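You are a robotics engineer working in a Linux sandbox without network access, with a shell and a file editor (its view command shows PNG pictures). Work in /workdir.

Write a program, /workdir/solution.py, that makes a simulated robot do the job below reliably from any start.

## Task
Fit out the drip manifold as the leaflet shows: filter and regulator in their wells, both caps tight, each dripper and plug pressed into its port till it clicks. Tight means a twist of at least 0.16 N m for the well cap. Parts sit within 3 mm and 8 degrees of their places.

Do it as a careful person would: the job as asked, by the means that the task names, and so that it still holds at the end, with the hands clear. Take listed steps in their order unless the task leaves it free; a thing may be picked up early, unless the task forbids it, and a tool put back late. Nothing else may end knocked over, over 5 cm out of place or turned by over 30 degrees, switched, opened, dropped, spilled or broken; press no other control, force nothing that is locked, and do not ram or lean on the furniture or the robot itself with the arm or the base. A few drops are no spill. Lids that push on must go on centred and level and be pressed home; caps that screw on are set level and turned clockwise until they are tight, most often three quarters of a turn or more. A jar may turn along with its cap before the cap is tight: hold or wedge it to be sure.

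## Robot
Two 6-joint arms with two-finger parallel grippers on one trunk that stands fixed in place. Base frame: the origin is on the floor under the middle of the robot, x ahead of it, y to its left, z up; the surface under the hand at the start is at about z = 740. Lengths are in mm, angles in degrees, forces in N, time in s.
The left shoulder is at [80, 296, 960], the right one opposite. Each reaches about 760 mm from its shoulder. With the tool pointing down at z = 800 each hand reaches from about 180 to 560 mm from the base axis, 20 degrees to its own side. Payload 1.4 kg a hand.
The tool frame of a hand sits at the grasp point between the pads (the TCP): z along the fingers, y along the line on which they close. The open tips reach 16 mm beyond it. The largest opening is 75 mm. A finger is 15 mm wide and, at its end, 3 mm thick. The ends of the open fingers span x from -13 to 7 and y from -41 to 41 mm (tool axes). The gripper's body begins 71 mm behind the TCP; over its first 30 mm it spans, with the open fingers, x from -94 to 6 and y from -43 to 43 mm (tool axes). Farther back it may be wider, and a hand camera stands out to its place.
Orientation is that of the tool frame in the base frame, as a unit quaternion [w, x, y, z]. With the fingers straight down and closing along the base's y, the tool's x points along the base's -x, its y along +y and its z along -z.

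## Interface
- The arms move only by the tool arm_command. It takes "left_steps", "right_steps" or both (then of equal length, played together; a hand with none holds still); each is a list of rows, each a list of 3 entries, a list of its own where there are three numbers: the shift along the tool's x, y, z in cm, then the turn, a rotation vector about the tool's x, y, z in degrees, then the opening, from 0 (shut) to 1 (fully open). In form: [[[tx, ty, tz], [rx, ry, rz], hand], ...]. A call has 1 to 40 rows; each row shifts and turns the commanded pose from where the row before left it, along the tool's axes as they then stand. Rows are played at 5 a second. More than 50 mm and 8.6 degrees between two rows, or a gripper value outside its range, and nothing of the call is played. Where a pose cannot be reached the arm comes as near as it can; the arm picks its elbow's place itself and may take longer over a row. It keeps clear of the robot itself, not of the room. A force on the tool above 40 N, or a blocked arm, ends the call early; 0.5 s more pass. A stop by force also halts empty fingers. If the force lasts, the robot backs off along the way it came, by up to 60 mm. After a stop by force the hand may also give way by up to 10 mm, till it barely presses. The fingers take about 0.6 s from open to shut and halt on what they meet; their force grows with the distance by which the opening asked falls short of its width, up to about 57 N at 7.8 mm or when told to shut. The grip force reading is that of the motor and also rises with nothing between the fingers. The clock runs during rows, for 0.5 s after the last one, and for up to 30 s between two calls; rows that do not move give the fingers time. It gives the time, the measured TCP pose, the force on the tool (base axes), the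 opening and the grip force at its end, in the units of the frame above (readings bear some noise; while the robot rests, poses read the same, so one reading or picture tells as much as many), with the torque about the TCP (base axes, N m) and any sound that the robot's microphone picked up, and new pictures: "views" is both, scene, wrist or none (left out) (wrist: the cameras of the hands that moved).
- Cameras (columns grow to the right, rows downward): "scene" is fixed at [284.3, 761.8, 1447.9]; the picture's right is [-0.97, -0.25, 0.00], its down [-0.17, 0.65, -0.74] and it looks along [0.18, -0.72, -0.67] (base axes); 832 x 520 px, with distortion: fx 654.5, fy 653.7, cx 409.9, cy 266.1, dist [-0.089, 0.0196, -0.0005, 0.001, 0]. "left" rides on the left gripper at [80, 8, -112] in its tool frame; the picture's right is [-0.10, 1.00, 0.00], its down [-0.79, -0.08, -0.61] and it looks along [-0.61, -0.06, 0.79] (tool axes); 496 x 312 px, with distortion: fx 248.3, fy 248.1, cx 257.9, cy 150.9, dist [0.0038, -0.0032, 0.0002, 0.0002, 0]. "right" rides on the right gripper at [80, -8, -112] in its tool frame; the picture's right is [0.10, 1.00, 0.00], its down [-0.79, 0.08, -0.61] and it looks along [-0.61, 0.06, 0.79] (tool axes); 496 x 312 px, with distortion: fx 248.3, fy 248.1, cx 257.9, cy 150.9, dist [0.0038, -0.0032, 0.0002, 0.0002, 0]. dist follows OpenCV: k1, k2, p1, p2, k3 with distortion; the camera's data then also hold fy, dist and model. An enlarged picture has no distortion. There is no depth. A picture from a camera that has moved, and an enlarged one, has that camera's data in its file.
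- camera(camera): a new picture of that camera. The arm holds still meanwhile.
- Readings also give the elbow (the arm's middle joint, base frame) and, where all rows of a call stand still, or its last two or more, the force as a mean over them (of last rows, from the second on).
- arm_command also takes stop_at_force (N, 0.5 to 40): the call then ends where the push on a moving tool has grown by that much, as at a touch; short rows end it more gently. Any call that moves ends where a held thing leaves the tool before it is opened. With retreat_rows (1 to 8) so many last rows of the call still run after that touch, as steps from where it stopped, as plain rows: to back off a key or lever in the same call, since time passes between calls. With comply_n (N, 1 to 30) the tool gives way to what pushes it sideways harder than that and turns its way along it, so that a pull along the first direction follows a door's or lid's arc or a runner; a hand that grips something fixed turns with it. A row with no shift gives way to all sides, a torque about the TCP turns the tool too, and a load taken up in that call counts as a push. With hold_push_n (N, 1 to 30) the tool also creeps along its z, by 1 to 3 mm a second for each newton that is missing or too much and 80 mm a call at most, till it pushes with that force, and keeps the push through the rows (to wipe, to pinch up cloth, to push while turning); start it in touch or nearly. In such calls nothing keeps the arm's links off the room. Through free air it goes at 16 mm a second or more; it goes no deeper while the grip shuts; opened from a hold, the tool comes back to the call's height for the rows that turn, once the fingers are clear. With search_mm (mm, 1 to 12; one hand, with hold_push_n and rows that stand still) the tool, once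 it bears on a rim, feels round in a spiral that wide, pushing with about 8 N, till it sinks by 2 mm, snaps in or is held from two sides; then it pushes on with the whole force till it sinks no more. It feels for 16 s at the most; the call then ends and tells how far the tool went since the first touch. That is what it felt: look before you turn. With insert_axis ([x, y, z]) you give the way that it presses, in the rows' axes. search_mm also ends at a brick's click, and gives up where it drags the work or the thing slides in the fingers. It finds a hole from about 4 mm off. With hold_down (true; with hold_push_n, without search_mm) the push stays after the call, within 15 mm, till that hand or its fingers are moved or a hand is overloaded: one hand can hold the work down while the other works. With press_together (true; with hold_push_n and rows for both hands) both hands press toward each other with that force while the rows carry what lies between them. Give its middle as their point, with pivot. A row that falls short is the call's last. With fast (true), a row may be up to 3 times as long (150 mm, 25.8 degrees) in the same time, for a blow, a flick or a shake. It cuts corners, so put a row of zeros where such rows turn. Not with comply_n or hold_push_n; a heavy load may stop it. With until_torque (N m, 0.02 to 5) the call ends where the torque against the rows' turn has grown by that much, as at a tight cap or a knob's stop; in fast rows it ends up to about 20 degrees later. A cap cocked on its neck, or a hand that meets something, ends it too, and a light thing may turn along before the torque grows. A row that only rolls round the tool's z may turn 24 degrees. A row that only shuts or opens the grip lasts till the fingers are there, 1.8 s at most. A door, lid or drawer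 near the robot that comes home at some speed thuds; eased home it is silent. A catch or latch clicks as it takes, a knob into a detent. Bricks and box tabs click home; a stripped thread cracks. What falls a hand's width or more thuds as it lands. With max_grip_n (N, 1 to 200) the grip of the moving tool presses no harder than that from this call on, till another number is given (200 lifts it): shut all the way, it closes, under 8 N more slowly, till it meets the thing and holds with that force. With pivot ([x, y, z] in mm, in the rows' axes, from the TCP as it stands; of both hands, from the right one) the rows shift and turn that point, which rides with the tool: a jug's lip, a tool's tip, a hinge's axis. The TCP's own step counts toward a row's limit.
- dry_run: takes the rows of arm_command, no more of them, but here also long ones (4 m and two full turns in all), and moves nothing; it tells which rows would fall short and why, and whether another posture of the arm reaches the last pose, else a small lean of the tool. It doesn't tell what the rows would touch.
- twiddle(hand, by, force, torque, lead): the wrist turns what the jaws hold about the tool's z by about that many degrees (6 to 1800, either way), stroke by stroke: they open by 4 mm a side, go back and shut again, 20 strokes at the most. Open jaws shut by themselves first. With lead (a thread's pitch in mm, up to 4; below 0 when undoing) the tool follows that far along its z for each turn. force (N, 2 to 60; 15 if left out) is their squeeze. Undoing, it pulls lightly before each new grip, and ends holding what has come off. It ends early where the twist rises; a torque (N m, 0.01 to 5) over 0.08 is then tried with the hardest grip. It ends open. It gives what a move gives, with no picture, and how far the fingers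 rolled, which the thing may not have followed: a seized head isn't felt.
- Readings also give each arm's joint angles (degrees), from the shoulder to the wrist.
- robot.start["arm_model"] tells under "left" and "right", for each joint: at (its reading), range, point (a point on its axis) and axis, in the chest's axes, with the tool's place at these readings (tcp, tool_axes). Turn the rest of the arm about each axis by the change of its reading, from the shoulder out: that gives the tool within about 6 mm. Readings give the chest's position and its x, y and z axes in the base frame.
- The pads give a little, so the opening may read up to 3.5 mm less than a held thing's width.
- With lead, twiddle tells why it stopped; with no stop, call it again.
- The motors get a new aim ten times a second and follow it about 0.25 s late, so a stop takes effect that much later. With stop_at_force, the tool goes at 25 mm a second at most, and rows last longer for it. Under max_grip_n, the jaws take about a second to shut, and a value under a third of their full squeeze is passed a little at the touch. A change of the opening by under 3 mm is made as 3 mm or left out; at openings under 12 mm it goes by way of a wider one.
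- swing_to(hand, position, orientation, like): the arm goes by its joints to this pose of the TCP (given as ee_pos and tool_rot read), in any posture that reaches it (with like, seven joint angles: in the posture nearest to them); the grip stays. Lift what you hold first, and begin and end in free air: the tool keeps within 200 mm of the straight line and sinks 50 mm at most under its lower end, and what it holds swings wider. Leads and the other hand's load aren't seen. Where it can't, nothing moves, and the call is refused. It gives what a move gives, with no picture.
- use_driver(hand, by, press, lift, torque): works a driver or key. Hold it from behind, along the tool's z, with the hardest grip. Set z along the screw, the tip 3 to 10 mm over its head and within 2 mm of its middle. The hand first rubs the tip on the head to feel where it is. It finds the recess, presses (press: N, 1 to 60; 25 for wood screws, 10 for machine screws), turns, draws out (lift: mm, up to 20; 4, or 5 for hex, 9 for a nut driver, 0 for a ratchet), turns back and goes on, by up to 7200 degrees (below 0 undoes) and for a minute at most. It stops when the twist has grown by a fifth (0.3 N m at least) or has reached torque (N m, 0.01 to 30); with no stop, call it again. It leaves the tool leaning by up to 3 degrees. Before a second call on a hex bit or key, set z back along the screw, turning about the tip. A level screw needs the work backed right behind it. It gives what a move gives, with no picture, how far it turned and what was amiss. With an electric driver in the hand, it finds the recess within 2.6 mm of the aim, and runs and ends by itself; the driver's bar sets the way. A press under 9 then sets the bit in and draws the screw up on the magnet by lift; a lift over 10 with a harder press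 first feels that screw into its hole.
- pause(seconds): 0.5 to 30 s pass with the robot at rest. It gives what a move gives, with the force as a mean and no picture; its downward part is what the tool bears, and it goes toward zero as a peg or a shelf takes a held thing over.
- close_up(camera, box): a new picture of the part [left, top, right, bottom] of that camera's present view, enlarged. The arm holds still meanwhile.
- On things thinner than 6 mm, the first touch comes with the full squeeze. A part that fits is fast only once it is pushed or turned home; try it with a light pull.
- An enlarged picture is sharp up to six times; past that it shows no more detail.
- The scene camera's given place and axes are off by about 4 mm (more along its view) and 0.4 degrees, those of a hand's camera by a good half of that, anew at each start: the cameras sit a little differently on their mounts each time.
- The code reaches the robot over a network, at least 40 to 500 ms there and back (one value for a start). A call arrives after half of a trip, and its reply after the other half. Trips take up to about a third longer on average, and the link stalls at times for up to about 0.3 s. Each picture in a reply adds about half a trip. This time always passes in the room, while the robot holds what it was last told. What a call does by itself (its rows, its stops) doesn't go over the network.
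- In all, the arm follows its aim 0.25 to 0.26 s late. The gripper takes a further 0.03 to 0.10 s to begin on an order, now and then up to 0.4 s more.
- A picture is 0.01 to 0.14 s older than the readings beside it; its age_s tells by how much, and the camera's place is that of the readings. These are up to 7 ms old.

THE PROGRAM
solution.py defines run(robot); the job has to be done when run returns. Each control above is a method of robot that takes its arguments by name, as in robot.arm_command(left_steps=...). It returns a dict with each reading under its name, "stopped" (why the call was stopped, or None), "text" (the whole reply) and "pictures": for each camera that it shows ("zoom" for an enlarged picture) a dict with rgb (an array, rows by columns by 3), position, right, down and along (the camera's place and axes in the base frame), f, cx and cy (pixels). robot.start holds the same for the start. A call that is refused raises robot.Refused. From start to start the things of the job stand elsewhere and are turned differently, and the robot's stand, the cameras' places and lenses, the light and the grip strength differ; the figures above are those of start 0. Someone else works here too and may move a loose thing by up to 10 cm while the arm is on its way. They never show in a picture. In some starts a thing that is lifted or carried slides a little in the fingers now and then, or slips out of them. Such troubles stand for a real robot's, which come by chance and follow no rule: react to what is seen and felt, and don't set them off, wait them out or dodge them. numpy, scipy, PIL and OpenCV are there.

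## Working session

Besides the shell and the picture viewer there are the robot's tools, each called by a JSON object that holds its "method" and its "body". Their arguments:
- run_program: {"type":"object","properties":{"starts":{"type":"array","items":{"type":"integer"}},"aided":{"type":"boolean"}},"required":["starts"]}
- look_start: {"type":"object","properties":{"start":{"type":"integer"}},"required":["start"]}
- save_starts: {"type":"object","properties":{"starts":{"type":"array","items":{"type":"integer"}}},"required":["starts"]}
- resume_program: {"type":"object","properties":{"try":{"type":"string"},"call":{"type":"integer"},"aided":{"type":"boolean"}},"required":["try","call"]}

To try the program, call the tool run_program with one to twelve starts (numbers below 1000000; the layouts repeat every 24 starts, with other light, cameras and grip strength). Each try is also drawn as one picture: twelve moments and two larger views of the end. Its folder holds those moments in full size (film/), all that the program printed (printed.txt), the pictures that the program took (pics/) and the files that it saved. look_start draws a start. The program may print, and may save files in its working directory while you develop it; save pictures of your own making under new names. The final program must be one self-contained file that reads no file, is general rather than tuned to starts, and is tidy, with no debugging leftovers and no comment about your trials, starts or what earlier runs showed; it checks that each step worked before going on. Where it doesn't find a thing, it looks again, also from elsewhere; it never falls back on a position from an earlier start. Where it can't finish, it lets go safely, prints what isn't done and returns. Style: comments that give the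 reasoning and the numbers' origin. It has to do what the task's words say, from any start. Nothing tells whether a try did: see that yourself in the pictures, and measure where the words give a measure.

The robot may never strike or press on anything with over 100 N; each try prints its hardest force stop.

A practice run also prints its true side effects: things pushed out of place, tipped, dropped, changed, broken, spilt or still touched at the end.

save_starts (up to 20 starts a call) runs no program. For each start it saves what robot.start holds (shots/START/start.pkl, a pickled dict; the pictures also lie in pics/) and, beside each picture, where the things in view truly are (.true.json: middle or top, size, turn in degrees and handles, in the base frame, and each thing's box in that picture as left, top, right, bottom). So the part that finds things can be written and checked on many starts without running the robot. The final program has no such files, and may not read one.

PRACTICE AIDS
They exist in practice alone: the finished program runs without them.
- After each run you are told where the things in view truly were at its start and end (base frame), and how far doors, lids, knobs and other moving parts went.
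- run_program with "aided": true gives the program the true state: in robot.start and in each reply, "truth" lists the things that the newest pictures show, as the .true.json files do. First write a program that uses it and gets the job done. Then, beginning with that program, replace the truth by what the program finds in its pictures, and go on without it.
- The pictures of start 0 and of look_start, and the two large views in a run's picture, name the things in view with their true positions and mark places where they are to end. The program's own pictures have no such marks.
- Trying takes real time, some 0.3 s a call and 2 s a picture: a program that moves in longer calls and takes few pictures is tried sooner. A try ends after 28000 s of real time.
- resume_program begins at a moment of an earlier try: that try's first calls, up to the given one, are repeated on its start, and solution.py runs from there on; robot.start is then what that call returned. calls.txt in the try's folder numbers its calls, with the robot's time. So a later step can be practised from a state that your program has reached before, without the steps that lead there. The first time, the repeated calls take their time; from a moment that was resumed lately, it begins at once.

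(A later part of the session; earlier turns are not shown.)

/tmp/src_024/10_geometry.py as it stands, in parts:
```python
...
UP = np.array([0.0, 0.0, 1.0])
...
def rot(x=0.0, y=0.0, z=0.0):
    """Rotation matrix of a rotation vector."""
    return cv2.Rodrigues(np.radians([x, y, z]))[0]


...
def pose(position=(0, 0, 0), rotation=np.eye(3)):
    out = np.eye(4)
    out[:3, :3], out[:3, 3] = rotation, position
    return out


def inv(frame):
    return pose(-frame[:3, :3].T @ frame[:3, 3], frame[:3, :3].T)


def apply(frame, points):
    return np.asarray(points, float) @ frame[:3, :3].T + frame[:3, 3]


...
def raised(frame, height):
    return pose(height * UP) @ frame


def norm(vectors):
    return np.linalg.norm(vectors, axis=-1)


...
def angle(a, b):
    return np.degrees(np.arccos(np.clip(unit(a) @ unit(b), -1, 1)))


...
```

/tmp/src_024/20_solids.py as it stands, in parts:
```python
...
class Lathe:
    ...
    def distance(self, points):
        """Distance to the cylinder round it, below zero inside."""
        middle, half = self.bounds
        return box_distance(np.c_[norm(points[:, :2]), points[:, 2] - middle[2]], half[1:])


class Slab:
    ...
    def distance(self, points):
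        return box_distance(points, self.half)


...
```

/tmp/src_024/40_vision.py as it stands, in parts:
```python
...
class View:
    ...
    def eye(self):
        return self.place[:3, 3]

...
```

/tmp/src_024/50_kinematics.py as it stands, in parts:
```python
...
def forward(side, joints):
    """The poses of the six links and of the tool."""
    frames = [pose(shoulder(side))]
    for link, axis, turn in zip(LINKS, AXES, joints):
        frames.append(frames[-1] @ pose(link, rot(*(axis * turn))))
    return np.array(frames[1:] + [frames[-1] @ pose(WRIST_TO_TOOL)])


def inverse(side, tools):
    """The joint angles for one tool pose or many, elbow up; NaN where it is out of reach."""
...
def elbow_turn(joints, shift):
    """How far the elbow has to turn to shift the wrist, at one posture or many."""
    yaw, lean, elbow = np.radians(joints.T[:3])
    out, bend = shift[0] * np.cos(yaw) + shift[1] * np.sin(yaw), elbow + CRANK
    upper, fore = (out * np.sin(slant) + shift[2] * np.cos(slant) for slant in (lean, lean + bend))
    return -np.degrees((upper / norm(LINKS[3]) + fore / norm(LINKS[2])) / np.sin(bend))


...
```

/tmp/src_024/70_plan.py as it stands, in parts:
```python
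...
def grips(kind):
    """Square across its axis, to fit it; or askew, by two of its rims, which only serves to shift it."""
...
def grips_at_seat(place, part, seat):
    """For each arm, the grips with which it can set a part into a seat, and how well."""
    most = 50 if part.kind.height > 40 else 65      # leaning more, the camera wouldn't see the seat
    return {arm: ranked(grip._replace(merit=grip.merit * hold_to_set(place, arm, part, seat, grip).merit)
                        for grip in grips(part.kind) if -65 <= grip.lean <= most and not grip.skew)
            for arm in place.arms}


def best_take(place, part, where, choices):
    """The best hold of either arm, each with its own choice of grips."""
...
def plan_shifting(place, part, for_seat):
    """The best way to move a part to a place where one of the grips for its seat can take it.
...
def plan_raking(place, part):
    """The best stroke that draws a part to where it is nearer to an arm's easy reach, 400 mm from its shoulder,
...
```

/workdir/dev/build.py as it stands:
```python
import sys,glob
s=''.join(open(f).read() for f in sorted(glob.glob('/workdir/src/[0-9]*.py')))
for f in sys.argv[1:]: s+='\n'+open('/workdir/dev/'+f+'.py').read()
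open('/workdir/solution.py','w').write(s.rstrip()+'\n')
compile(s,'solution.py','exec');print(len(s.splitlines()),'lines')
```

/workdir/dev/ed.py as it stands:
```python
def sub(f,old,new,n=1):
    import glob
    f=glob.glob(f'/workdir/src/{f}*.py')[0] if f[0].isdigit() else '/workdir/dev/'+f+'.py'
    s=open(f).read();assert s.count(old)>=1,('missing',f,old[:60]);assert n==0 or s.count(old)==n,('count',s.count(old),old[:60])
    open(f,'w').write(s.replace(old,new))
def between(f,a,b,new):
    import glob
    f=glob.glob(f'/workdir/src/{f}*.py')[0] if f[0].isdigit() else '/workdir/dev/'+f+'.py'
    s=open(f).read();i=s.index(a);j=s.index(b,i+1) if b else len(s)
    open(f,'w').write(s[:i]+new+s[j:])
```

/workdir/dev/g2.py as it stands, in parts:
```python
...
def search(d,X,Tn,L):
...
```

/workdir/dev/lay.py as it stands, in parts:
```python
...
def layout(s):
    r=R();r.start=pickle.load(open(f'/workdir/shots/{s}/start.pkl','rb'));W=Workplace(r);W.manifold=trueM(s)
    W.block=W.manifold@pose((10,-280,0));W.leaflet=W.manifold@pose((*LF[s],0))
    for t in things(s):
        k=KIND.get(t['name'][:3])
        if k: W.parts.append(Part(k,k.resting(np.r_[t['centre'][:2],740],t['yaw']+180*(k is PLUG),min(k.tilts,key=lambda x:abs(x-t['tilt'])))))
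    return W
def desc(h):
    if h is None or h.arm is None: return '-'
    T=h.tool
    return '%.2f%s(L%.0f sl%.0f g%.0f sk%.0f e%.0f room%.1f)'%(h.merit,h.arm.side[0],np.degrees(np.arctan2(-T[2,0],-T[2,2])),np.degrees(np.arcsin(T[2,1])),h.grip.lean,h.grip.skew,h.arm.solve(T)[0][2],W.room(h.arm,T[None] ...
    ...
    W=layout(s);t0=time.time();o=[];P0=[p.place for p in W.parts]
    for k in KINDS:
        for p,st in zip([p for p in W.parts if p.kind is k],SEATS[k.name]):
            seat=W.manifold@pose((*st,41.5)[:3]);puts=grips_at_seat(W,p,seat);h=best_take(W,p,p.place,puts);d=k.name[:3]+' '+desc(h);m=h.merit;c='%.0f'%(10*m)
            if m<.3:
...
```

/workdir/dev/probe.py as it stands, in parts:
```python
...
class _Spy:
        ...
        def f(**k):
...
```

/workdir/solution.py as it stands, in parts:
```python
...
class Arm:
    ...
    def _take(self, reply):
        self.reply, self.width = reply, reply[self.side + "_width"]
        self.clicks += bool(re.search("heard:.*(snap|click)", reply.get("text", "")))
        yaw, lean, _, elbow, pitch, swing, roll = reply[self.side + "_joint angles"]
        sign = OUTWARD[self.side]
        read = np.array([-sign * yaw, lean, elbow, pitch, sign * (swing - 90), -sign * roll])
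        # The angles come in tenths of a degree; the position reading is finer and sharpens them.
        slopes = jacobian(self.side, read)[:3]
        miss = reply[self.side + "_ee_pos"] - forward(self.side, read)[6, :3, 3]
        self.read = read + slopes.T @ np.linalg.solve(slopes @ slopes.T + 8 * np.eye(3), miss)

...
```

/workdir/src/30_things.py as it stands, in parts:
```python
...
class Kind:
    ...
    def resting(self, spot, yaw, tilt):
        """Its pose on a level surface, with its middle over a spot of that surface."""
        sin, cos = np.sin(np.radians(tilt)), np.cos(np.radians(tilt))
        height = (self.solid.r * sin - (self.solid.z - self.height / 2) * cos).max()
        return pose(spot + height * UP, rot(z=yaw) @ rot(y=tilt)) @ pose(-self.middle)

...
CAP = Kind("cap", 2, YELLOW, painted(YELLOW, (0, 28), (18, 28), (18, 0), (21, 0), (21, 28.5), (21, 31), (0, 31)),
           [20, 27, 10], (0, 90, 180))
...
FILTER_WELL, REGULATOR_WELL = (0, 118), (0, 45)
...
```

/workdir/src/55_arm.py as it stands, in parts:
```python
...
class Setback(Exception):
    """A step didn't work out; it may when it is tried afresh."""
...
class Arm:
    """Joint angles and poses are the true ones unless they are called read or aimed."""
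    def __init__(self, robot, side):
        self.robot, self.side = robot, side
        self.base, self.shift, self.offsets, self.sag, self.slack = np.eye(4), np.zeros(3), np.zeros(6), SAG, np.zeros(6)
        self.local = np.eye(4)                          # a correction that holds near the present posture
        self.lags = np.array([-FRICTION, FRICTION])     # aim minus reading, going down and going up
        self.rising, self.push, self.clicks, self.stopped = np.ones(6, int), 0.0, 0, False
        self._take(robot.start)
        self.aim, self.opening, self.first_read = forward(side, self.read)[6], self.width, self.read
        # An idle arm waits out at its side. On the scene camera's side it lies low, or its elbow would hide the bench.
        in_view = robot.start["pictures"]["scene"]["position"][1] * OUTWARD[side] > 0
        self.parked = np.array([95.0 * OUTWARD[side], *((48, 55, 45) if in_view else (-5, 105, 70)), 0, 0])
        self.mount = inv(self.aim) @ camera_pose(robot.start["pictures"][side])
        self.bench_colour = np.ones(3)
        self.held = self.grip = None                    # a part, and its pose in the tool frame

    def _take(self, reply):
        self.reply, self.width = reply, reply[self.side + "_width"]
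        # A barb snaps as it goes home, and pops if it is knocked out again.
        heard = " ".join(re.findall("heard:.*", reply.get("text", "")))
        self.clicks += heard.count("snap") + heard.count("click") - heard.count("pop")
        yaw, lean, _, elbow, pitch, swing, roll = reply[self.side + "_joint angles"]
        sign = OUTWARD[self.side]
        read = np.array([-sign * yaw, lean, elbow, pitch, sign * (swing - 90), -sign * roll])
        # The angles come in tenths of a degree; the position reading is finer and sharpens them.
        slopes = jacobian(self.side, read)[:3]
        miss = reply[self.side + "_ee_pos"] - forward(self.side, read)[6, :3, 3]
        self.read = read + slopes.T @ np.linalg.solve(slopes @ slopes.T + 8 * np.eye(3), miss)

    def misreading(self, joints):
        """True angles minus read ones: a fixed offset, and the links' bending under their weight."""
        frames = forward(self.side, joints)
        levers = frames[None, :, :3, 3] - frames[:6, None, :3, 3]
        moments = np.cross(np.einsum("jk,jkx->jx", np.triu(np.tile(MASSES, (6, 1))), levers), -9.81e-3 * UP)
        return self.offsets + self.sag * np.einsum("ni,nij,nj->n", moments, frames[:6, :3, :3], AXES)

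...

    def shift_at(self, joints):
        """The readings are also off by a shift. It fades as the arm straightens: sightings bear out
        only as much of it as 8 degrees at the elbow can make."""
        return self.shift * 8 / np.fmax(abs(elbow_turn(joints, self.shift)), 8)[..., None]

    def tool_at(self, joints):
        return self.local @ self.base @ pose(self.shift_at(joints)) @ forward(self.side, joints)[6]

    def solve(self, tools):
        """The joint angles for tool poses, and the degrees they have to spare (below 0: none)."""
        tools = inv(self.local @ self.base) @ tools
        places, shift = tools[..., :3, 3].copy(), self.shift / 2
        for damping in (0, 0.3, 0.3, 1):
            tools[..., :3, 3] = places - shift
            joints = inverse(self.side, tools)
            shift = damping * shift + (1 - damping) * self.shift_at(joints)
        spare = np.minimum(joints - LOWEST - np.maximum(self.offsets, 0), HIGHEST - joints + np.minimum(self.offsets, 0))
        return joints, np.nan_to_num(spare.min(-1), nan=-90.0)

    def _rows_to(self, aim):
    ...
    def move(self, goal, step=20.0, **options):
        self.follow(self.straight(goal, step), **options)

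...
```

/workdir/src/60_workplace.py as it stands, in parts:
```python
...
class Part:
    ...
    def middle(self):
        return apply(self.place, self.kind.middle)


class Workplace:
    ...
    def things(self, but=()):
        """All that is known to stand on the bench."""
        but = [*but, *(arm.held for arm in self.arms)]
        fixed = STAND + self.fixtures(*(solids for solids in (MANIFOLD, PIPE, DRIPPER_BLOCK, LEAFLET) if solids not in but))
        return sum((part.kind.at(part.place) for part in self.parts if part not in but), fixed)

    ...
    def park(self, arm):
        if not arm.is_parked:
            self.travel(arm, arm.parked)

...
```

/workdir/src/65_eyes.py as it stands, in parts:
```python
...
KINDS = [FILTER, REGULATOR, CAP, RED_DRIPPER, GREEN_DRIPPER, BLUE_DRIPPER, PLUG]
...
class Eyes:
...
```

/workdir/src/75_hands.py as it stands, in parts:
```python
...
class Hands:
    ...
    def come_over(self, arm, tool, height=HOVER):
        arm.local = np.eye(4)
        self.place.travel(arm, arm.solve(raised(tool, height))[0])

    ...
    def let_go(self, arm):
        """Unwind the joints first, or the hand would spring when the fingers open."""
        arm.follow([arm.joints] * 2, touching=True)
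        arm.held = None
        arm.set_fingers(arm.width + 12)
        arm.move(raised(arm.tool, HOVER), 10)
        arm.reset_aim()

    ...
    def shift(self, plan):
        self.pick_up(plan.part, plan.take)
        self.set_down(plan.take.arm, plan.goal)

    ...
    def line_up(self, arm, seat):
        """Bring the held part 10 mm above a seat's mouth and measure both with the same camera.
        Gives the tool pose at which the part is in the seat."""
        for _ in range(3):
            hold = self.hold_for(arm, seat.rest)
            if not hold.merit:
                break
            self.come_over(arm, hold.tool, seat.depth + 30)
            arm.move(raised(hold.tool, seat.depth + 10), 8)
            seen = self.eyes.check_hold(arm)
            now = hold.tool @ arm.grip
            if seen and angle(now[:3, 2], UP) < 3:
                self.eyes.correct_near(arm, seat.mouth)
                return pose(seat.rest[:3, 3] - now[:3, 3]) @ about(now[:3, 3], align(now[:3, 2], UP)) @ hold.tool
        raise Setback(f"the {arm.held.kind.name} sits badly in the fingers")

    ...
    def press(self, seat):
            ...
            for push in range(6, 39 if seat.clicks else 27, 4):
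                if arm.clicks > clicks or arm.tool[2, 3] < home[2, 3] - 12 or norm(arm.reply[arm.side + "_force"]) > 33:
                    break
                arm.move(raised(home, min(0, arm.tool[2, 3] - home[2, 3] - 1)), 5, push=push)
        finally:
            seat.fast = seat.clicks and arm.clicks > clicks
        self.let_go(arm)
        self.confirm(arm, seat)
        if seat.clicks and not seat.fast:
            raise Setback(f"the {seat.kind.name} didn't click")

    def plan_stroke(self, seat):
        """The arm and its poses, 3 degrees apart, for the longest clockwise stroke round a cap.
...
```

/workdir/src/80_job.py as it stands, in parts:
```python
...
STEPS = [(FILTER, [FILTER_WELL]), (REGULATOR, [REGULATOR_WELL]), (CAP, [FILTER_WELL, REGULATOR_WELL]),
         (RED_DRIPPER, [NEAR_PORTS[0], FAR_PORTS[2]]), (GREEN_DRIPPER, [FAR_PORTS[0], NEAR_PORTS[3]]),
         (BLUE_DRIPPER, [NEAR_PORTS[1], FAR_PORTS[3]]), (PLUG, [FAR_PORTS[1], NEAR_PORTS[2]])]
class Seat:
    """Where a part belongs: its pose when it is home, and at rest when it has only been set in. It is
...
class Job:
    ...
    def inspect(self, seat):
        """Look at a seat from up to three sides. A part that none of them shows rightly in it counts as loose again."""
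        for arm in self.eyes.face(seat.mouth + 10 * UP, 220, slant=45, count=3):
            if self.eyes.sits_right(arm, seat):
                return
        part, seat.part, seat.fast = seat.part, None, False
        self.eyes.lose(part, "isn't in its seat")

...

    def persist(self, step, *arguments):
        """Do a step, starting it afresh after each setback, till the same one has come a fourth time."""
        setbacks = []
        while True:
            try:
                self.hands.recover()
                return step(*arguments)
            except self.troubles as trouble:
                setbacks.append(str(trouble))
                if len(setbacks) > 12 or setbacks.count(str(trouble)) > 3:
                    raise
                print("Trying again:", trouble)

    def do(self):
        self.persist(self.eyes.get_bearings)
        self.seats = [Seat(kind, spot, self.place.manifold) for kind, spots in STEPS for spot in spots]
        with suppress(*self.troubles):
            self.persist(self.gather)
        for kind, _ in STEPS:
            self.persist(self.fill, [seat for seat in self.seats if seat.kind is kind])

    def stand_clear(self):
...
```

```bash
cd /workdir && export OMP_NUM_THREADS=1 OPENBLAS_NUM_THREADS=1; cat > /tmp/e.py <<'E'
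import sys;sys.path.insert(0,'dev')
from ed import *
sub('55','''        heard = " ".join(re.findall("heard:.*", reply.get("text", "")))
        self.clicks += heard.count("snap") + heard.count("click") - heard.count("pop")
''','''        self.clicks += bool(re.search("heard:.*(snap|click)", reply.get("text", "")))
        self.popped |= bool(re.search("heard:.*pop", reply.get("text", "")))
''')
sub('55','''        self.rising, self.push, self.clicks, self.stopped = np.ones(6, int), 0.0, 0, False
''','''        self.rising, self.push, self.stopped = np.ones(6, int), 0.0, False
        self.clicks, self.popped = 0, False
''')
sub('75','''        if seat.clicks and not seat.fast:
            raise Setback(f"the {seat.kind.name} didn't click")
''','''        # A part that stays silent under the full push was home already if it is seen that low; else it stands 1 mm higher.
        if seat.clicks and not seat.fast and seat.height > 0.4:
            raise Setback(f"the {seat.kind.name} didn't click")
        seat.fast = seat.clicks
''')
sub('80','''        part, seat.part, seat.fast = seat.part, None, False
''','''        part, seat.part, seat.fast, seat.done = seat.part, None, False, False
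''')
sub('80','''    def persist(self''','''    def review(self):
        """After a pop, look over all that had clicked. What stands proud has to be pressed again."""
        if any(arm.popped for arm in self.place.arms):
            for seat in self.seats:
                if seat.clicks and seat.done:
                    self.inspect(seat)
                    seat.fast = seat.done = seat.height < 0.3
        for arm in self.place.arms:
            arm.popped = False

    def persist(self''')
sub('80','''        for kind, _ in STEPS:
            self.persist(self.fill, [seat for seat in self.seats if seat.kind is kind])
''','''        for _ in range(3):
            for kind, _ in STEPS:
                self.persist(self.fill, [seat for seat in self.seats if seat.kind is kind])
            self.persist(self.review)
''')
sub('80','has come a fourth time','has come a sixth time')
sub('80','len(setbacks) > 12 or setbacks.count(str(trouble)) > 3','len(setbacks) > 16 or setbacks.count(str(trouble)) > 5')
E
python /tmp/e.py; cat > dev/mock.py <<'E'
# the whole job on a kinematic stand-in (no physics, no pictures): finds planning dead ends
from lay import *
from multiprocessing import Pool
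import traceback
class Ref(Exception): pass
def play(arg):
    s,seed=arg;rng=np.random.default_rng(seed);W=layout(s);W.robot.Refused=Ref;job=Job(W.robot);job.place=job.eyes.place=job.hands.place=W;out=[];ev=[];worst=[99,'']
    for a in W.arms:
        a.offsets=rng.normal(size=6)*(0.3,0.5,0.4,3.2,1.6,1.6);t,r=(forward(a.side,a.first_read+o)[6,:3,3] for o in(a.offsets,0));a.shift=r-t
    def scatter(p,far,tilt=False):
        for _ in range(200):
            d=rot(z=rng.uniform(0,360))[:,0]*rng.uniform(.3,1)*far;spot=np.r_[(p.middle+d)[:2],740]
            new=p.kind.resting(spot,rng.uniform(0,360),rng.choice(p.kind.tilts) if tilt else p.kind.tilts[0])
            if W.things([p]).distance(apply(new,np.linspace(0,1,4)[:,None]*2*p.kind.middle),99).min()>p.kind.radius+(1 if tilt else 6) and spot[0]>230: p.place=new;return
    if seed>=100:
        for p in rng.choice(W.parts,3,replace=False): scatter(p,100,seed>=200)
    def follow(a,path,push=0,touching=False,**k):
        q=np.array(path[-1]);a.read=q-a.misreading(q);a.read=q-a.misreading(a.read);a.width=a.width if a.held else a.opening
    def setf(a,w,f=200): a.opening=w;a.width=w or a.width
    Arm.follow=follow;Arm.set_fingers=setf;Arm.reset_aim=lambda a:None
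    Eyes.get_bearings=lambda e:[W.park(a) for a in W.arms];Eyes.seek=lambda e,k:None;Eyes.correct_near=lambda *a:None;Eyes.look_again=lambda *a:np.eye(4);Eyes.check_hold=lambda *a:True;Eyes.sits_right=lambda *a:True
    def lose(e,p,how): raise Setback('%s at %s tilt %.0f %s'%(p.kind.name,p.middle.round(),angle(p.place[:3,2],UP),how))
    Eyes.lose=lose
    class H(Hands):
        def pick_up(h,p,hold):
            ev.append('%s%.0f'%(p.kind.name[0],10*hold.merit));super().pick_up(p,hold);hold.arm.width=hold.grip.width-1.5
        def insert(h,a,seat):
            t=h.line_up(a,seat);a.move(t);seat.part=a.held;seat.part.place=seat.home if seat.in_well and rng.random()<.5 else seat.rest;h.let_go(a);ev.append(' ')
        def press(h,seat):
            seat.part.place=seat.home;super().press(seat)
        def screw(h,seat):
            a,st=h.plan_stroke(seat);a.opening=62;h.come_over(a,raised(st[-1],9));a.move(st[rng.integers(len(st))]);seat.fast=True;seat.part.place=seat.home;h.let_go(a);ev.append('[%d] '%(3*len(st)))
        def rake(h,r): ev.append('R');super().rake(r)
    job.hands=H(W,job.eyes);t=time.time()
    job.persist=lambda step,*a:step(*a)
    try: job.do();[W.park(a) for a in W.arms]
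    except Setback as e: out.append('SETBACK %s in %s'%(e,[f.name for f in traceback.extract_tb(e.__traceback__)][4:]))
    except Exception as e: out.append(traceback.format_exc()[-600:])
    return '%d/%d %.0fs %s %s'%(s,seed,time.time()-t,''.join(ev),' '.join(out))
if __name__=='__main__':
    seed=int(sys.argv[1]);S=[int(x) for x in sys.argv[2:]] or range(24)
    for r in Pool(2).imap(play,[(s,seed+s) for s in S]): print(r,flush=True)
E
cd dev; (timeout 3000 python mock.py 0 > /tmp/mock0.txt 2>&1 &); sleep 400; cat /tmp/mock0.txt
```

```text
0/0 48s p1f8 r8 c8 [222] c8 [222] r6 r6 g7 g4g8 b5 b4b8 p6 p7p6  
1/1 52s f8 r8 c8 [153] c8 [219] r8 r4r8 g6 g6 b9b8 b3b8 p7p6 p7p6  
2/2 46s p6f8 r8 c8 [219] c8 [150] r7 r6 g6 g9g8 b8b8 b6b8 p6 p7p6  
3/3 21s f8 r8 c8 [222] c8 [222] r7 r7 g8 g5 SETBACK the right arm can't reach there in ['fetch', 'make_handier', 'shift', 'pick_up', 'pick_up', 'close_round', 'move', 'straight']
4/4 30s f8 r8 c8 [219] c8 [219] r7 r5 g6 g5g8 b8 b4b8 p6 p8p6  
5/5 38s f8 r8 c8 [222] c8 [216] r7 r8r8 g6 g5 b6 b8b8 p4 p4p6  
6/6 43s f8 r8 c8 [222] c8 [222] r6 r5r8 g4g8 g4g8 b6 b5 p6 p8p6  
7/7 43s Rf8 r8 c8 [222] c8 [222] r8 r8 g3g8 g4g8 b6 b4 p6 p7p6  
8/8 33s f8 r8 c8 [171] c8 [222] r8 r7 g8 g4g8 b6 b8b8 p6 p8p6  
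9/9 49s f8 r8 c8 [219] c8 [219] r5 r8r8 g7g8 g5g8 b5b8 b4b8 p6 p8p6  
10/10 53s f8 r8 c8 [219] c8 [222] r7 r6r8 g4 g9g8 b6 b9b8 Rp8p6 Rp4p6  
11/11 66s Rf8 r8 c8 [222] c8 [222] r8 r3r8 g4g8 g4g8 b4b8 b3 p6 RRRp8p6  
12/12 45s f8 r8 c8 [219] c8 [219] r8 r4r8 g6 g9g8 b8 b8b8 p8p6 p4p6  
13/13 54s Rf8 r8 c8 [222] c8 [222] r7 r7r8 g9g8 g4g8 b8 b4b8 p6 p4p6  
14/14 31s b2f8 r8 c8 [219] c8 [219] r6 r6 g6 g6g8 b8 b4 p6 p4p6  
15/15 37s f8 r8 c8 [219] c8 [222] r6 r4 g6 g9g8 b7 b4b8 p6 Rp8p6  
16/16 43s f8 r8 c8 [222] c8 [222] r7 r7r8 g8g8 g4g8 b8 b8 p6 p4p6  
17/17 41s f8 r8 c8 [222] c8 [222] r7 r2r8 g6 g8g8 b8 b7 p6 Rp4p6  
```

```bash
sleep 130; cd /workdir; tail -6 /tmp/mock0.txt; export OMP_NUM_THREADS=1 OPENBLAS_NUM_THREADS=1; cat > dev/n3.py <<'E'
from lay import *
W=layout(3);rng=np.random.default_rng(3)
for n in range(6):
  for a in W.arms:
    a.offsets=rng.normal(size=6)*(0.3,0.5,0.4,3.2,1.6,1.6);t,r=(forward(a.side,a.first_read+o)[6,:3,3] for o in(a.offsets,0));a.shift=r-t
    o=[]
    for e in (24,26,28,30,33,36,40,45,50,60):
        q=np.array([0,75,e,30,0,0.]);j=a.solve(a.tool_at(q))[0];o.append(j[2]-e)
    print(a.shift.round(),np.array(o).round(1))
E
cd dev; python n3.py
```

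```text
18/18 41s f8 r8 c8 [222] c8 [222] r7 r5r8 g6 g8g8 b8 b4b8 R SETBACK the right arm can't reach there in ['fetch', 'make_handier', 'rake', 'rake', 'move', 'straight']
19/19 43s f8 r8 c8 [219] c8 [222] r8 r4r8 g7g8 g4g8 b8 b5 p6 p5p6  
20/20 32s f8 r8 c8 [222] c8 [222] r4 r4r8 g8 g7g8 b4 b4 p8p6  SETBACK no plug is to be seen in ['fetch']
21/21 50s Rf8 r8 c8 [222] c8 [219] r6 r4r8 g8g8 g6g8 b4 b8b8 p6 Rp6p6  
22/22 17s f8 r8 c8 [219] c8 [222] r8 r6r8 g6  SETBACK no green dripper is to be seen in ['fetch']
23/23 21s f8 r8 c8 [219]  SETBACK cap at [778. 327. 756.] tilt 0 seems to lie where no hand gets at it in ['fetch', 'lose']
[-6.  3. -5.] [ 0. -0. -0. -0. -0. -0. -0. -0.  0.  0.]
[ 35.  24. -13.] [5.3 3.9 2.9 2.2 1.5 1.  0.6 0.3 0.2 0.1]
[-7.  2. -2.] [ 0. -0. -0. -0. -0. -0. -0. -0.  0.  0.]
[20.  8. -5.] [ 3.6  2.4  1.6  1.1  0.6  0.3  0.1  0.  -0.  -0.1]
[0. 0. 5.] [ 0. -0.  0.  0. -0. -0. -0. -0.  0.  0.]
[ 7.  5. -1.] [ 0.4 -0.3 -0.5 -0.6 -0.6 -0.5 -0.  -0.   0.   0. ]
[-20.  13.   4.] [nan nan nan  0.  0.  0.  0.  0. -0. -0.]
[ 3. -6. -4.] [ 0. -0.  0.  0. -0. -0. -0. -0.  0.  0.]
[-13.   3.   4.] [ nan  0.1  0.   0.   0.  -0.  -0.  -0.  -0.   0. ]
[-27. -21.   0.] [nan nan nan nan  0.  0.  0.  0.  0. -0.]
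[13.  7. -5.] [ 2.4  1.3  0.7  0.4  0.1 -0.1 -0.1 -0.2 -0.2 -0. ]
[-7. -7.  0.] [ 0. -0. -0. -0.  0. -0. -0. -0.  0.  0.]
```

```bash
cd /workdir && export OMP_NUM_THREADS=1 OPENBLAS_NUM_THREADS=1; cat > /tmp/e.py <<'E'
import sys;sys.path.insert(0,'dev')
from ed import *
between('55','        places, shift = tools','        spare = np.minimum','''        joints = inverse(self.side, tools)
        joints -= np.sign(elbow_turn(joints, self.shift))[..., None] * [0, -4, 8, 0, 0, 0]
        tools[..., :3, 3] -= self.shift_at(joints)
        joints = inverse(self.side, tools)
''')
sub('n3',"o.append(j[2]-e)","o.append(norm((a.tool_at(np.nan_to_num(j))-a.tool_at(q))[:3,3]))")
E
python /tmp/e.py; cd dev; python n3.py; cat > n4.py <<'E'
from lay import *
import lay
W=lay.W=layout(23);rng=np.random.default_rng(23)
p=lay.p=max((p for p in W.parts if p.kind is CAP),key=lambda p:p.middle[0]);seat=Seat(CAP,FILTER_WELL,W.manifold)
for n in range(8):
  for a in W.arms:
    a.offsets=rng.normal(size=6)*(0.3,0.5,0.4,3.2,1.6,1.6);t,r=(forward(a.side,a.first_read+o)[6,:3,3] for o in(a.offsets,0));a.shift=r-t
  G=grips_at_seat(W,p,seat.rest);a=W.arms[0]
  print(a.shift.round(),a.offsets.round(),desc(best_take(W,p,p.place,G)),desc(best_take(W,p,p.place,dict.fromkeys(W.arms,grips(CAP)))),'%.2f %.2f'%(plan_shifting(W,p,G).merit,plan_raking(W,p).merit))
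print(W.leaflet[:3,3],[(x.kind.name,x.middle.round()) for x in W.parts if norm(x.middle-p.middle)<200])
E
python n4.py; grep -E "PICK cap|RAKE" ../runs/023_start23/log.txt | cut -c1-150
```

```text
[-6.  3. -5.] [1.2 1.  0.8 0.7 0.6 0.1 0.  0.  0.  0. ]
[ 35.  24. -13.] [26.6 26.7 26.7  1.2  0.8  0.7  0.6  0.5  0.5  0.4]
[-7.  2. -2.] [1.  0.9 0.7 0.6 0.5 0.4 0.  0.  0.  0. ]
[20.  8. -5.] [10.9 10.8 10.7  1.   0.7  0.6  0.5  0.4  0.3  0.3]
[0. 0. 5.] [0. 0. 0. 0. 0. 0. 0. 0. 0. 0.]
[ 7.  5. -1.] [2.  1.8 1.6 1.1 0.7 0.6 0.  0.  0.  0. ]
[-20.  13.   4.] [1.3 1.  0.9 0.8 0.6 0.5 0.4 0.3 0.2 0. ]
[ 3. -6. -4.] [0. 0. 0. 0. 0. 0. 0. 0. 0. 0.]
[-13.   3.   4.] [1.2 1.  0.8 0.7 0.6 0.5 0.4 0.3 0.2 0. ]
[-27. -21.   0.] [1.3 1.1 0.9 0.8 0.6 0.5 0.4 0.2 0.1 0.1]
[13.  7. -5.] [6.1 6.1 5.9 1.1 0.8 0.6 0.5 0.4 0.4 0. ]
[-7. -7.  0.] [1.4 1.2 1.  0.8 0.6 0.5 0.  0.  0.  0. ]
[-32.   5.   4.] [ 0.  0. -0. -7.  1. -3.] - - 0.00 0.20
[-4.  5.  3.] [-0.  1. -0. -1. -1. -1.] - - 0.00 0.20
[-8. -0.  4.] [-0.  0.  1. -2. -0.  5.] - - 0.00 0.20
[-28.   0.   2.] [ 0.  0. -0. -6.  2. -1.] - - 0.00 0.20
[ 4.  7. -5.] [ 0. -1. -0.  1. -3. -2.] - - 0.00 0.21
[-14.  -4.   4.] [-0.  0. -0. -3.  2.  2.] - - 0.00 0.20
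[ 4.  2. -7.] [ 0. -0. -1.  2. -1. -1.] - - 0.00 0.21
[  9. -10.  -1.] [ 0. -1.  1.  2.  3. -1.] 0.14l(L55 sl0 g55 sk0 e31 room25.0) 0.16l(L55 sl0 g55 sk0 e31 room25.0) 0.11 0.22
[719.  28. 740.] [('cap', array([778., 327., 756.]))]
 125.2 #47 RAKE cap [779. 327. 756.] 0.21 left [  4.  88.  34.  -1.   9. -95.] lean 60 [-68. -18.]
 458.4 #241 PICK cap [406. 504. 757.] 0.80 left L25 sl0 g25 sk0 open64 q[ 35.  34. 110.  22. -20.  54.]
 764.4 #425 PICK cap [739. 314. 757.] 0.78 left L55 sl0 g55 sk0 open64 q[ 2. 71. 57. -3. -1.  1.]
```

```bash
cd /workdir && export OMP_NUM_THREADS=1 OPENBLAS_NUM_THREADS=1; cat > /tmp/e.py <<'E'
import sys;sys.path.insert(0,'dev')
from ed import *
between('55','    def shift_at(','        spare = np.minimum','''    def shift_share(self, joints):
        """The readings are also off by a shift. It fades as the arm straightens: sightings bear out
        only that share of it which 8 degrees at the elbow can make."""
        return 8 / np.maximum(abs(elbow_turn(joints, self.shift)), 8)

    def tool_at(self, joints):
        return self.local @ self.base @ pose(self.shift * self.shift_share(joints)) @ forward(self.side, joints)[6]

    def solve(self, tools):
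        """The joint angles for tool poses, and the degrees they have to spare (below 0: none)."""
        tools = inv(self.local @ self.base) @ tools
        places, share = tools[..., :3, 3].copy(), np.ones(tools.shape[:-2])
        for step in 0.5 ** np.arange(1, 9):
            tools[..., :3, 3] = places - share[..., None] * self.shift
            joints = inverse(self.side, tools)
            share = np.minimum(share + np.where(self.shift_share(joints) >= share, step, -step), 1)
''')
sub('mock',"    def scatter(","""    for k in KINDS:
        while sum(p.kind is k for p in W.parts)<k.count: W.parts.append(Part(k,[p for p in W.parts if p.kind is k][0].place));W.parts[-1].hidden=1
    def scatter(""")
sub('mock',"    if seed>=100:","    [scatter(p,120) for p in W.parts if hasattr(p,'hidden')]\n    if seed>=100:")
E
python /tmp/e.py; grep -n shift_at src/*.py; cd dev; python n3.py; cd ..; python dev/build.py x0 probe trace; cd dev; (timeout 3000 python mock.py 100 > /tmp/mock1.txt 2>&1;  timeout 3000 python mock.py 200 > /tmp/mock2.txt 2>&1 &) > /dev/null 2>&1 &
```

```text
[-6.  3. -5.] [0.1 0.1 0.  0.  0.1 0.  0.  0.  0.  0. ]
[ 35.  24. -13.] [0.  0.  0.1 0.1 0.  0.1 0.1 0.2 0.1 0.3]
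[-7.  2. -2.] [0.  0.  0.1 0.  0.  0.1 0.  0.  0.  0. ]
[20.  8. -5.] [0.  0.  0.  0.1 0.1 0.1 0.1 0.  0.1 0.1]
[0. 0. 5.] [0. 0. 0. 0. 0. 0. 0. 0. 0. 0.]
[ 7.  5. -1.] [1083.1    0.     0.     0.     0.     0.     0.     0.     0.     0. ]
[-20.  13.   4.] [0.3 0.3 0.2 0.2 0.2 0.2 0.2 0.  0.1 0.1]
[ 3. -6. -4.] [0. 0. 0. 0. 0. 0. 0. 0. 0. 0.]
[-13.   3.   4.] [0.1 0.  0.  0.  0.2 0.  0.1 0.1 0.1 0. ]
[-27. -21.   0.] [0.3 0.1 0.3 0.1 0.  0.2 0.1 0.1 0.3 0.2]
[13.  7. -5.] [0.  0.  0.1 0.1 0.  0.  0.1 0.1 0.  0. ]
[-7. -7.  0.] [0.1 0.  0.1 0.1 0.1 0.1 0.  0.  0.  0. ]
2205 lines
```

{"method": "run_program", "body": {"starts": [2,9,11,14,18,22], "aided": true}}

```text
start 2: the program ran to its end; ended at 714 s after 395 calls; force stops 0; side effects: none; picture: runs/025_start2/film.png
truly, at the start (base frame, mm): mesh filter middle [315.0, 261.0, 767.0], turned -33.0 degrees; pressure regulator middle [711.0, 261.0, 767.0], turned 127.0 degrees; well cap middle [591.0, 66.0, 756.0], turned -156.0 degrees; well cap middle [265.0, -15.0, 756.0], turned 12.0 degrees; red dripper middle [552.0, -440.0, 751.0], turned 133.0 degrees; blue dripper middle [557.0, -247.0, 751.0], turned -5.0 degrees; blanking plug middle [591.0, -45.0, 749.0], turned 75.0 degrees; green dripper middle [352.0, -44.0, 751.0], turned 79.0 degrees; green dripper middle [339.0, -347.0, 751.0], turned -31.0 degrees; blanking plug middle [602.0, -106.0, 749.0], turned -128.0 degrees; red dripper middle [349.0, -91.0, 751.0], turned 56.0 degrees; blue dripper middle [594.0, -412.0, 751.0], turned -11.0 degrees; dripper block middle [490.0, -330.0, 749.0], turned -90.0 degrees
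truly, at the end (base frame, mm): mesh filter middle [480.0, 68.0, 794.0], turned 107.0 degrees; pressure regulator middle [480.0, -5.0, 793.0], turned 70.0 degrees; well cap middle [480.0, -5.0, 819.0], turned -166.0 degrees; well cap middle [480.0, 68.0, 810.0], turned 103.0 degrees; red dripper middle [552.0, -440.0, 751.0], turned 133.0 degrees; blue dripper middle [557.0, -247.0, 751.0], turned -5.0 degrees; blanking plug middle [591.0, -45.0, 749.0], turned 75.0 degrees; green dripper middle [352.0, -44.0, 751.0], turned 79.0 degrees; green dripper middle [339.0, -347.0, 751.0], turned -31.0 degrees; blanking plug middle [322.0, 61.0, 749.0], turned -30.0 degrees; red dripper middle [349.0, -91.0, 751.0], turned 56.0 degrees; blue dripper middle [594.0, -412.0, 751.0], turned -11.0 degrees
Trying again: the left arm can't reach there
Trying again: the left arm can't reach there
Trying again: the left arm can't reach there
Trying again: the left arm can't reach there
Trying again: the left arm can't reach there
Giving up: the left arm can't reach there
Not fitted: cap, red dripper, red dripper, green dripper, green dripper, blue dripper, blue dripper, plug, plug

start 9: the program ran to its end; ended at 2127 s after 1031 calls; force stops 0; side effects: none; picture: runs/025_start9/film.png
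truly, at the start (base frame, mm): mesh filter middle [458.0, 96.0, 767.0], turned -158.0 degrees; pressure regulator middle [597.0, 53.0, 767.0], turned -54.0 degrees; well cap middle [371.0, 236.0, 756.0], turned 51.0 degrees; well cap middle [454.0, 313.0, 756.0], turned -3.0 degrees; red dripper middle [642.0, -225.0, 751.0], turned 144.0 degrees; blue dripper middle [613.0, -176.0, 751.0], turned -55.0 degrees; blanking plug middle [364.0, -204.0, 749.0], turned 18.0 degrees; green dripper middle [613.0, -131.0, 751.0], turned -126.0 degrees; green dripper middle [609.0, -328.0, 751.0], turned -77.0 degrees; blanking plug middle [373.0, -492.0, 749.0], turned 25.0 degrees; red dripper middle [548.0, -461.0, 751.0], turned -25.0 degrees; blue dripper middle [519.0, -300.0, 751.0], turned 29.0 degrees; dripper block middle [490.0, -380.0, 749.0], turned -90.0 degrees
truly, at the end (base frame, mm): mesh filter middle [480.0, 19.0, 793.0], turned -126.0 degrees; pressure regulator middle [480.0, -55.0, 793.0], turned -81.0 degrees; well cap middle [480.0, -55.0, 810.0], turned 86.0 degrees; well cap middle [480.0, 18.0, 810.0], turned -100.0 degrees; red dripper middle [454.0, -120.0, 796.0], turned 153.0 degrees; blue dripper middle [506.0, -252.0, 796.0], turned 169.0 degrees; blanking plug middle [454.0, -208.0, 793.0], turned 130.0 degrees; green dripper middle [506.0, -120.0, 796.0], turned -75.0 degrees; green dripper middle [454.0, -252.0, 796.0], turned -139.0 degrees; blanking plug middle [506.0, -164.0, 793.0], turned 164.0 degrees; red dripper middle [506.0, -208.0, 796.0], turned 69.0 degrees; blue dripper middle [454.0, -164.0, 796.0], turned -107.0 degrees
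Trying again: the left arm stopped: out of reach
Trying again: a red dripper isn't where it was
All parts are fitted.

start 11: the program ran to its end; ended at 1976 s after 1138 calls; force stops 0; side effects: none; picture: runs/025_start11/film.png
truly, at the start (base frame, mm): mesh filter middle [292.0, 189.0, 767.0], turned -56.0 degrees; pressure regulator middle [386.0, 361.0, 767.0], turned 44.0 degrees; well cap middle [588.0, 564.0, 756.0], turned -17.0 degrees; well cap middle [619.0, 287.0, 756.0], turned -78.0 degrees; red dripper middle [571.0, 158.0, 751.0], turned -92.0 degrees; blue dripper middle [388.0, 190.0, 751.0], turned 121.0 degrees; blanking plug middle [727.0, -70.0, 749.0], turned -59.0 degrees; green dripper middle [630.0, 167.0, 751.0], turned -132.0 degrees; green dripper middle [496.0, -8.0, 751.0], turned 31.0 degrees; blanking plug middle [337.0, 115.0, 749.0], turned 116.0 degrees; red dripper middle [379.0, -176.0, 751.0], turned -64.0 degrees; blue dripper middle [653.0, -62.0, 751.0], turned 67.0 degrees; dripper block middle [490.0, -80.0, 749.0], turned -90.0 degrees
truly, at the end (base frame, mm): mesh filter middle [481.0, 318.0, 793.0], turned 135.0 degrees; pressure regulator middle [479.0, 245.0, 793.0], turned 91.0 degrees; well cap middle [480.0, 245.0, 810.0], turned -22.0 degrees; well cap middle [480.0, 318.0, 810.0], turned 8.0 degrees; red dripper middle [454.0, 180.0, 796.0], turned -119.0 degrees; blue dripper middle [454.0, 136.0, 796.0], turned -123.0 degrees; blanking plug middle [506.0, 136.0, 793.0], turned 126.0 degrees; green dripper middle [454.0, 48.0, 796.0], turned 119.0 degrees; green dripper middle [506.0, 180.0, 796.0], turned -158.0 degrees; blanking plug middle [454.0, 92.0, 793.0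], turned -135.0 degrees; red dripper middle [506.0, 92.0, 796.0], turned -128.0 degrees; blue dripper middle [506.0, 48.0, 796.0], turned -130.0 degrees
Trying again: a plug isn't where it was
Trying again: a plug isn't where it was
Trying again: the left arm stopped: out of reach
Trying again: the left arm stopped: out of reach
Trying again: a plug isn't where it was
All parts are fitted.

start 14: the program ran to its end; ended at 1780 s after 1046 calls; force stops 0; side effects: none; picture: runs/025_start14/film.png
truly, at the start (base frame, mm): mesh filter middle [525.0, 295.0, 767.0], turned 143.0 degrees; pressure regulator middle [506.0, 350.0, 767.0], turned 157.0 degrees; well cap middle [343.0, 178.0, 756.0], turned 144.0 degrees; well cap middle [516.0, 489.0, 756.0], turned -14.0 degrees; red dripper middle [636.0, -177.0, 751.0], turned -122.0 degrees; blue dripper middle [328.0, 92.0, 751.0], turned 45.0 degrees; blanking plug middle [311.0, 35.0, 749.0], turned 126.0 degrees; green dripper middle [624.0, 95.0, 751.0], turned 115.0 degrees; green dripper middle [381.0, -99.0, 751.0], turned -146.0 degrees; blanking plug middle [625.0, -58.0, 749.0], turned -75.0 degrees; red dripper middle [408.0, -277.0, 751.0], turned 157.0 degrees; blue dripper middle [656.0, 21.0, 751.0], turned -29.0 degrees; dripper block middle [490.0, -180.0, 749.0], turned -90.0 degrees
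truly, at the end (base frame, mm): mesh filter middle [481.0, 218.0, 793.0], turned 129.0 degrees; pressure regulator middle [479.0, 145.0, 793.0], turned 131.0 degrees; well cap middle [480.0, 218.0, 810.0], turned 94.0 degrees; well cap middle [480.0, 145.0, 810.0], turned -16.0 degrees; red dripper middle [506.0, -8.0, 796.0], turned -85.0 degrees; blue dripper middle [454.0, 36.0, 796.0], turned -146.0 degrees; blanking plug middle [454.0, -8.0, 793.0], turned 176.0 degrees; green dripper middle [506.0, 80.0, 796.0], turned 176.0 degrees; green dripper middle [454.0, -52.0, 796.0], turned -148.0 degrees; blanking plug middle [506.0, 36.0, 793.0], turned -159.0 degrees; red dripper middle [454.0, 80.0, 796.0], turned 146.0 degrees; blue dripper middle [506.0, -52.0, 796.0], turned -130.0 degrees
Trying again: the right arm stopped: out of reach
Trying again: a blue dripper isn't where it was
Trying again: a blue dripper isn't where it was
All parts are fitted.

start 18: the program ran to its end; ended at 754 s after 345 calls; force stops 0; side effects: none; picture: runs/025_start18/film.png
truly, at the start (base frame, mm): mesh filter middle [298.0, 123.0, 767.0], turned -154.0 degrees; pressure regulator middle [470.0, 301.0, 767.0], turned 128.0 degrees; well cap middle [582.0, 308.0, 756.0], turned -66.0 degrees; well cap middle [292.0, 316.0, 756.0], turned 171.0 degrees; red dripper middle [624.0, -190.0, 751.0], turned -91.0 degrees; blue dripper middle [589.0, 87.0, 751.0], turned -33.0 degrees; blanking plug middle [454.0, -160.0, 749.0], turned 165.0 degrees; green dripper middle [349.0, -103.0, 751.0], turned -144.0 degrees; green dripper middle [592.0, -311.0, 751.0], turned -64.0 degrees; blanking plug middle [649.0, -33.0, 749.0], turned 83.0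 degrees; red dripper middle [346.0, -218.0, 751.0], turned -177.0 degrees; blue dripper middle [364.0, -53.0, 751.0], turned -136.0 degrees; dripper block middle [490.0, -230.0, 749.0], turned -90.0 degrees
truly, at the end (base frame, mm): mesh filter middle [480.0, 169.0, 793.0], turned -62.0 degrees; well cap middle [480.0, 95.0, 810.0], turned -127.0 degrees; well cap middle [476.0, 169.0, 820.0], turned -158.0 degrees; blue dripper middle [589.0, 87.0, 751.0], turned -33.0 degrees; blanking plug middle [454.0, -160.0, 749.0], turned 165.0 degrees; green dripper middle [349.0, -103.0, 751.0], turned -144.0 degrees; green dripper middle [592.0, -311.0, 751.0], turned -64.0 degrees; red dripper middle [346.0, -218.0, 751.0], turned -177.0 degrees; blue dripper middle [364.0, -53.0, 751.0], turned -136.0 degrees; leaflet middle [793.0, -56.0, 873.0], turned -88.0 degrees; dripper block middle [490.0, -230.0, 749.0], turned -90.0 degrees
Trying again: the cap doesn't seem to sit right
Trying again: a cap isn't in its seat
Trying again: a cap isn't where it was
Trying again: the left arm can't reach there
Trying again: the left arm can't reach there
Trying again: the left arm can't reach there
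Trying again: the left arm can't reach there
Trying again: the left arm can't reach there
Giving up: the left arm can't reach there
Trying again: the left arm can't reach there
Trying again: the left arm can't reach there
Trying again: the left arm can't reach there
Trying again: the left arm can't reach there
Trying again: the left arm can't reach there
Trying again: the left arm can't reach there
Trying again: the left arm can't reach there
Trying again: the left arm can't reach there
Trying again: the left arm can't reach there
Trying again: the left arm can't reach there
Not fitted: cap, red dripper, red dripper, green dripper, green dripper, blue dripper, blue dripper, plug, plug

start 22: the program ran to its end; ended at 310 s after 176 calls; force stops 0; side effects: none; picture: runs/025_start22/film.png
truly, at the start (base frame, mm): mesh filter middle [466.0, -49.0, 767.0], turned 162.0 degrees; pressure regulator middle [427.0, -80.0, 767.0], turned -102.0 degrees; well cap middle [539.0, -179.0, 756.0], turned -3.0 degrees; well cap middle [726.0, -253.0, 756.0], turned 57.0 degrees; red dripper middle [117.0, -594.0, 751.0], turned -21.0 degrees; blue dripper middle [246.0, -448.0, 751.0], turned -30.0 degrees; blanking plug middle [233.0, -315.0, 749.0], turned 69.0 degrees; green dripper middle [304.0, -655.0, 751.0], turned 168.0 degrees; blanking plug middle [500.0, -469.0, 749.0], turned 49.0 degrees; red dripper middle [432.0, -446.0, 751.0], turned -76.0 degrees; blue dripper middle [412.0, -501.0, 751.0], turned -167.0 degrees; dripper block middle [219.0, -544.0, 749.0], turned -135.0 degrees
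truly, at the end (base frame, mm): mesh filter middle [466.0, -49.0, 767.0], turned 162.0 degrees; pressure regulator middle [427.0, -80.0, 767.0], turned -102.0 degrees; well cap middle [539.0, -179.0, 756.0], turned -3.0 degrees; well cap middle [726.0, -253.0, 756.0], turned 57.0 degrees; red dripper middle [117.0, -594.0, 751.0], turned -21.0 degrees; blue dripper middle [246.0, -448.0, 751.0], turned -30.0 degrees; blanking plug middle [233.0, -315.0, 749.0], turned 69.0 degrees; green dripper middle [304.0, -655.0, 751.0], turned 168.0 degrees; blanking plug middle [500.0, -469.0, 749.0], turned 49.0 degrees; red dripper middle [432.0, -446.0, 751.0], turned -76.0 degrees; blue dripper middle [412.0, -501.0, 751.0], turned -167.0 degrees; dripper block middle [219.0, -544.0, 749.0], turned -135.0 degrees
Trying again: the right arm stopped: out of reach
Trying again: the manifold is nowhere to be seen
Trying again: the right arm stopped: out of reach
Trying again: the manifold is nowhere to be seen
Trying again: the right arm stopped: out of reach
Trying again: the manifold is nowhere to be seen
Trying again: the right arm stopped: out of reach
Trying again: the manifold is nowhere to be seen
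Trying again: the right arm stopped: out of reach
Trying again: the manifold is nowhere to be seen
Giving up: the right arm stopped: out of reach
Not fitted: all parts
```

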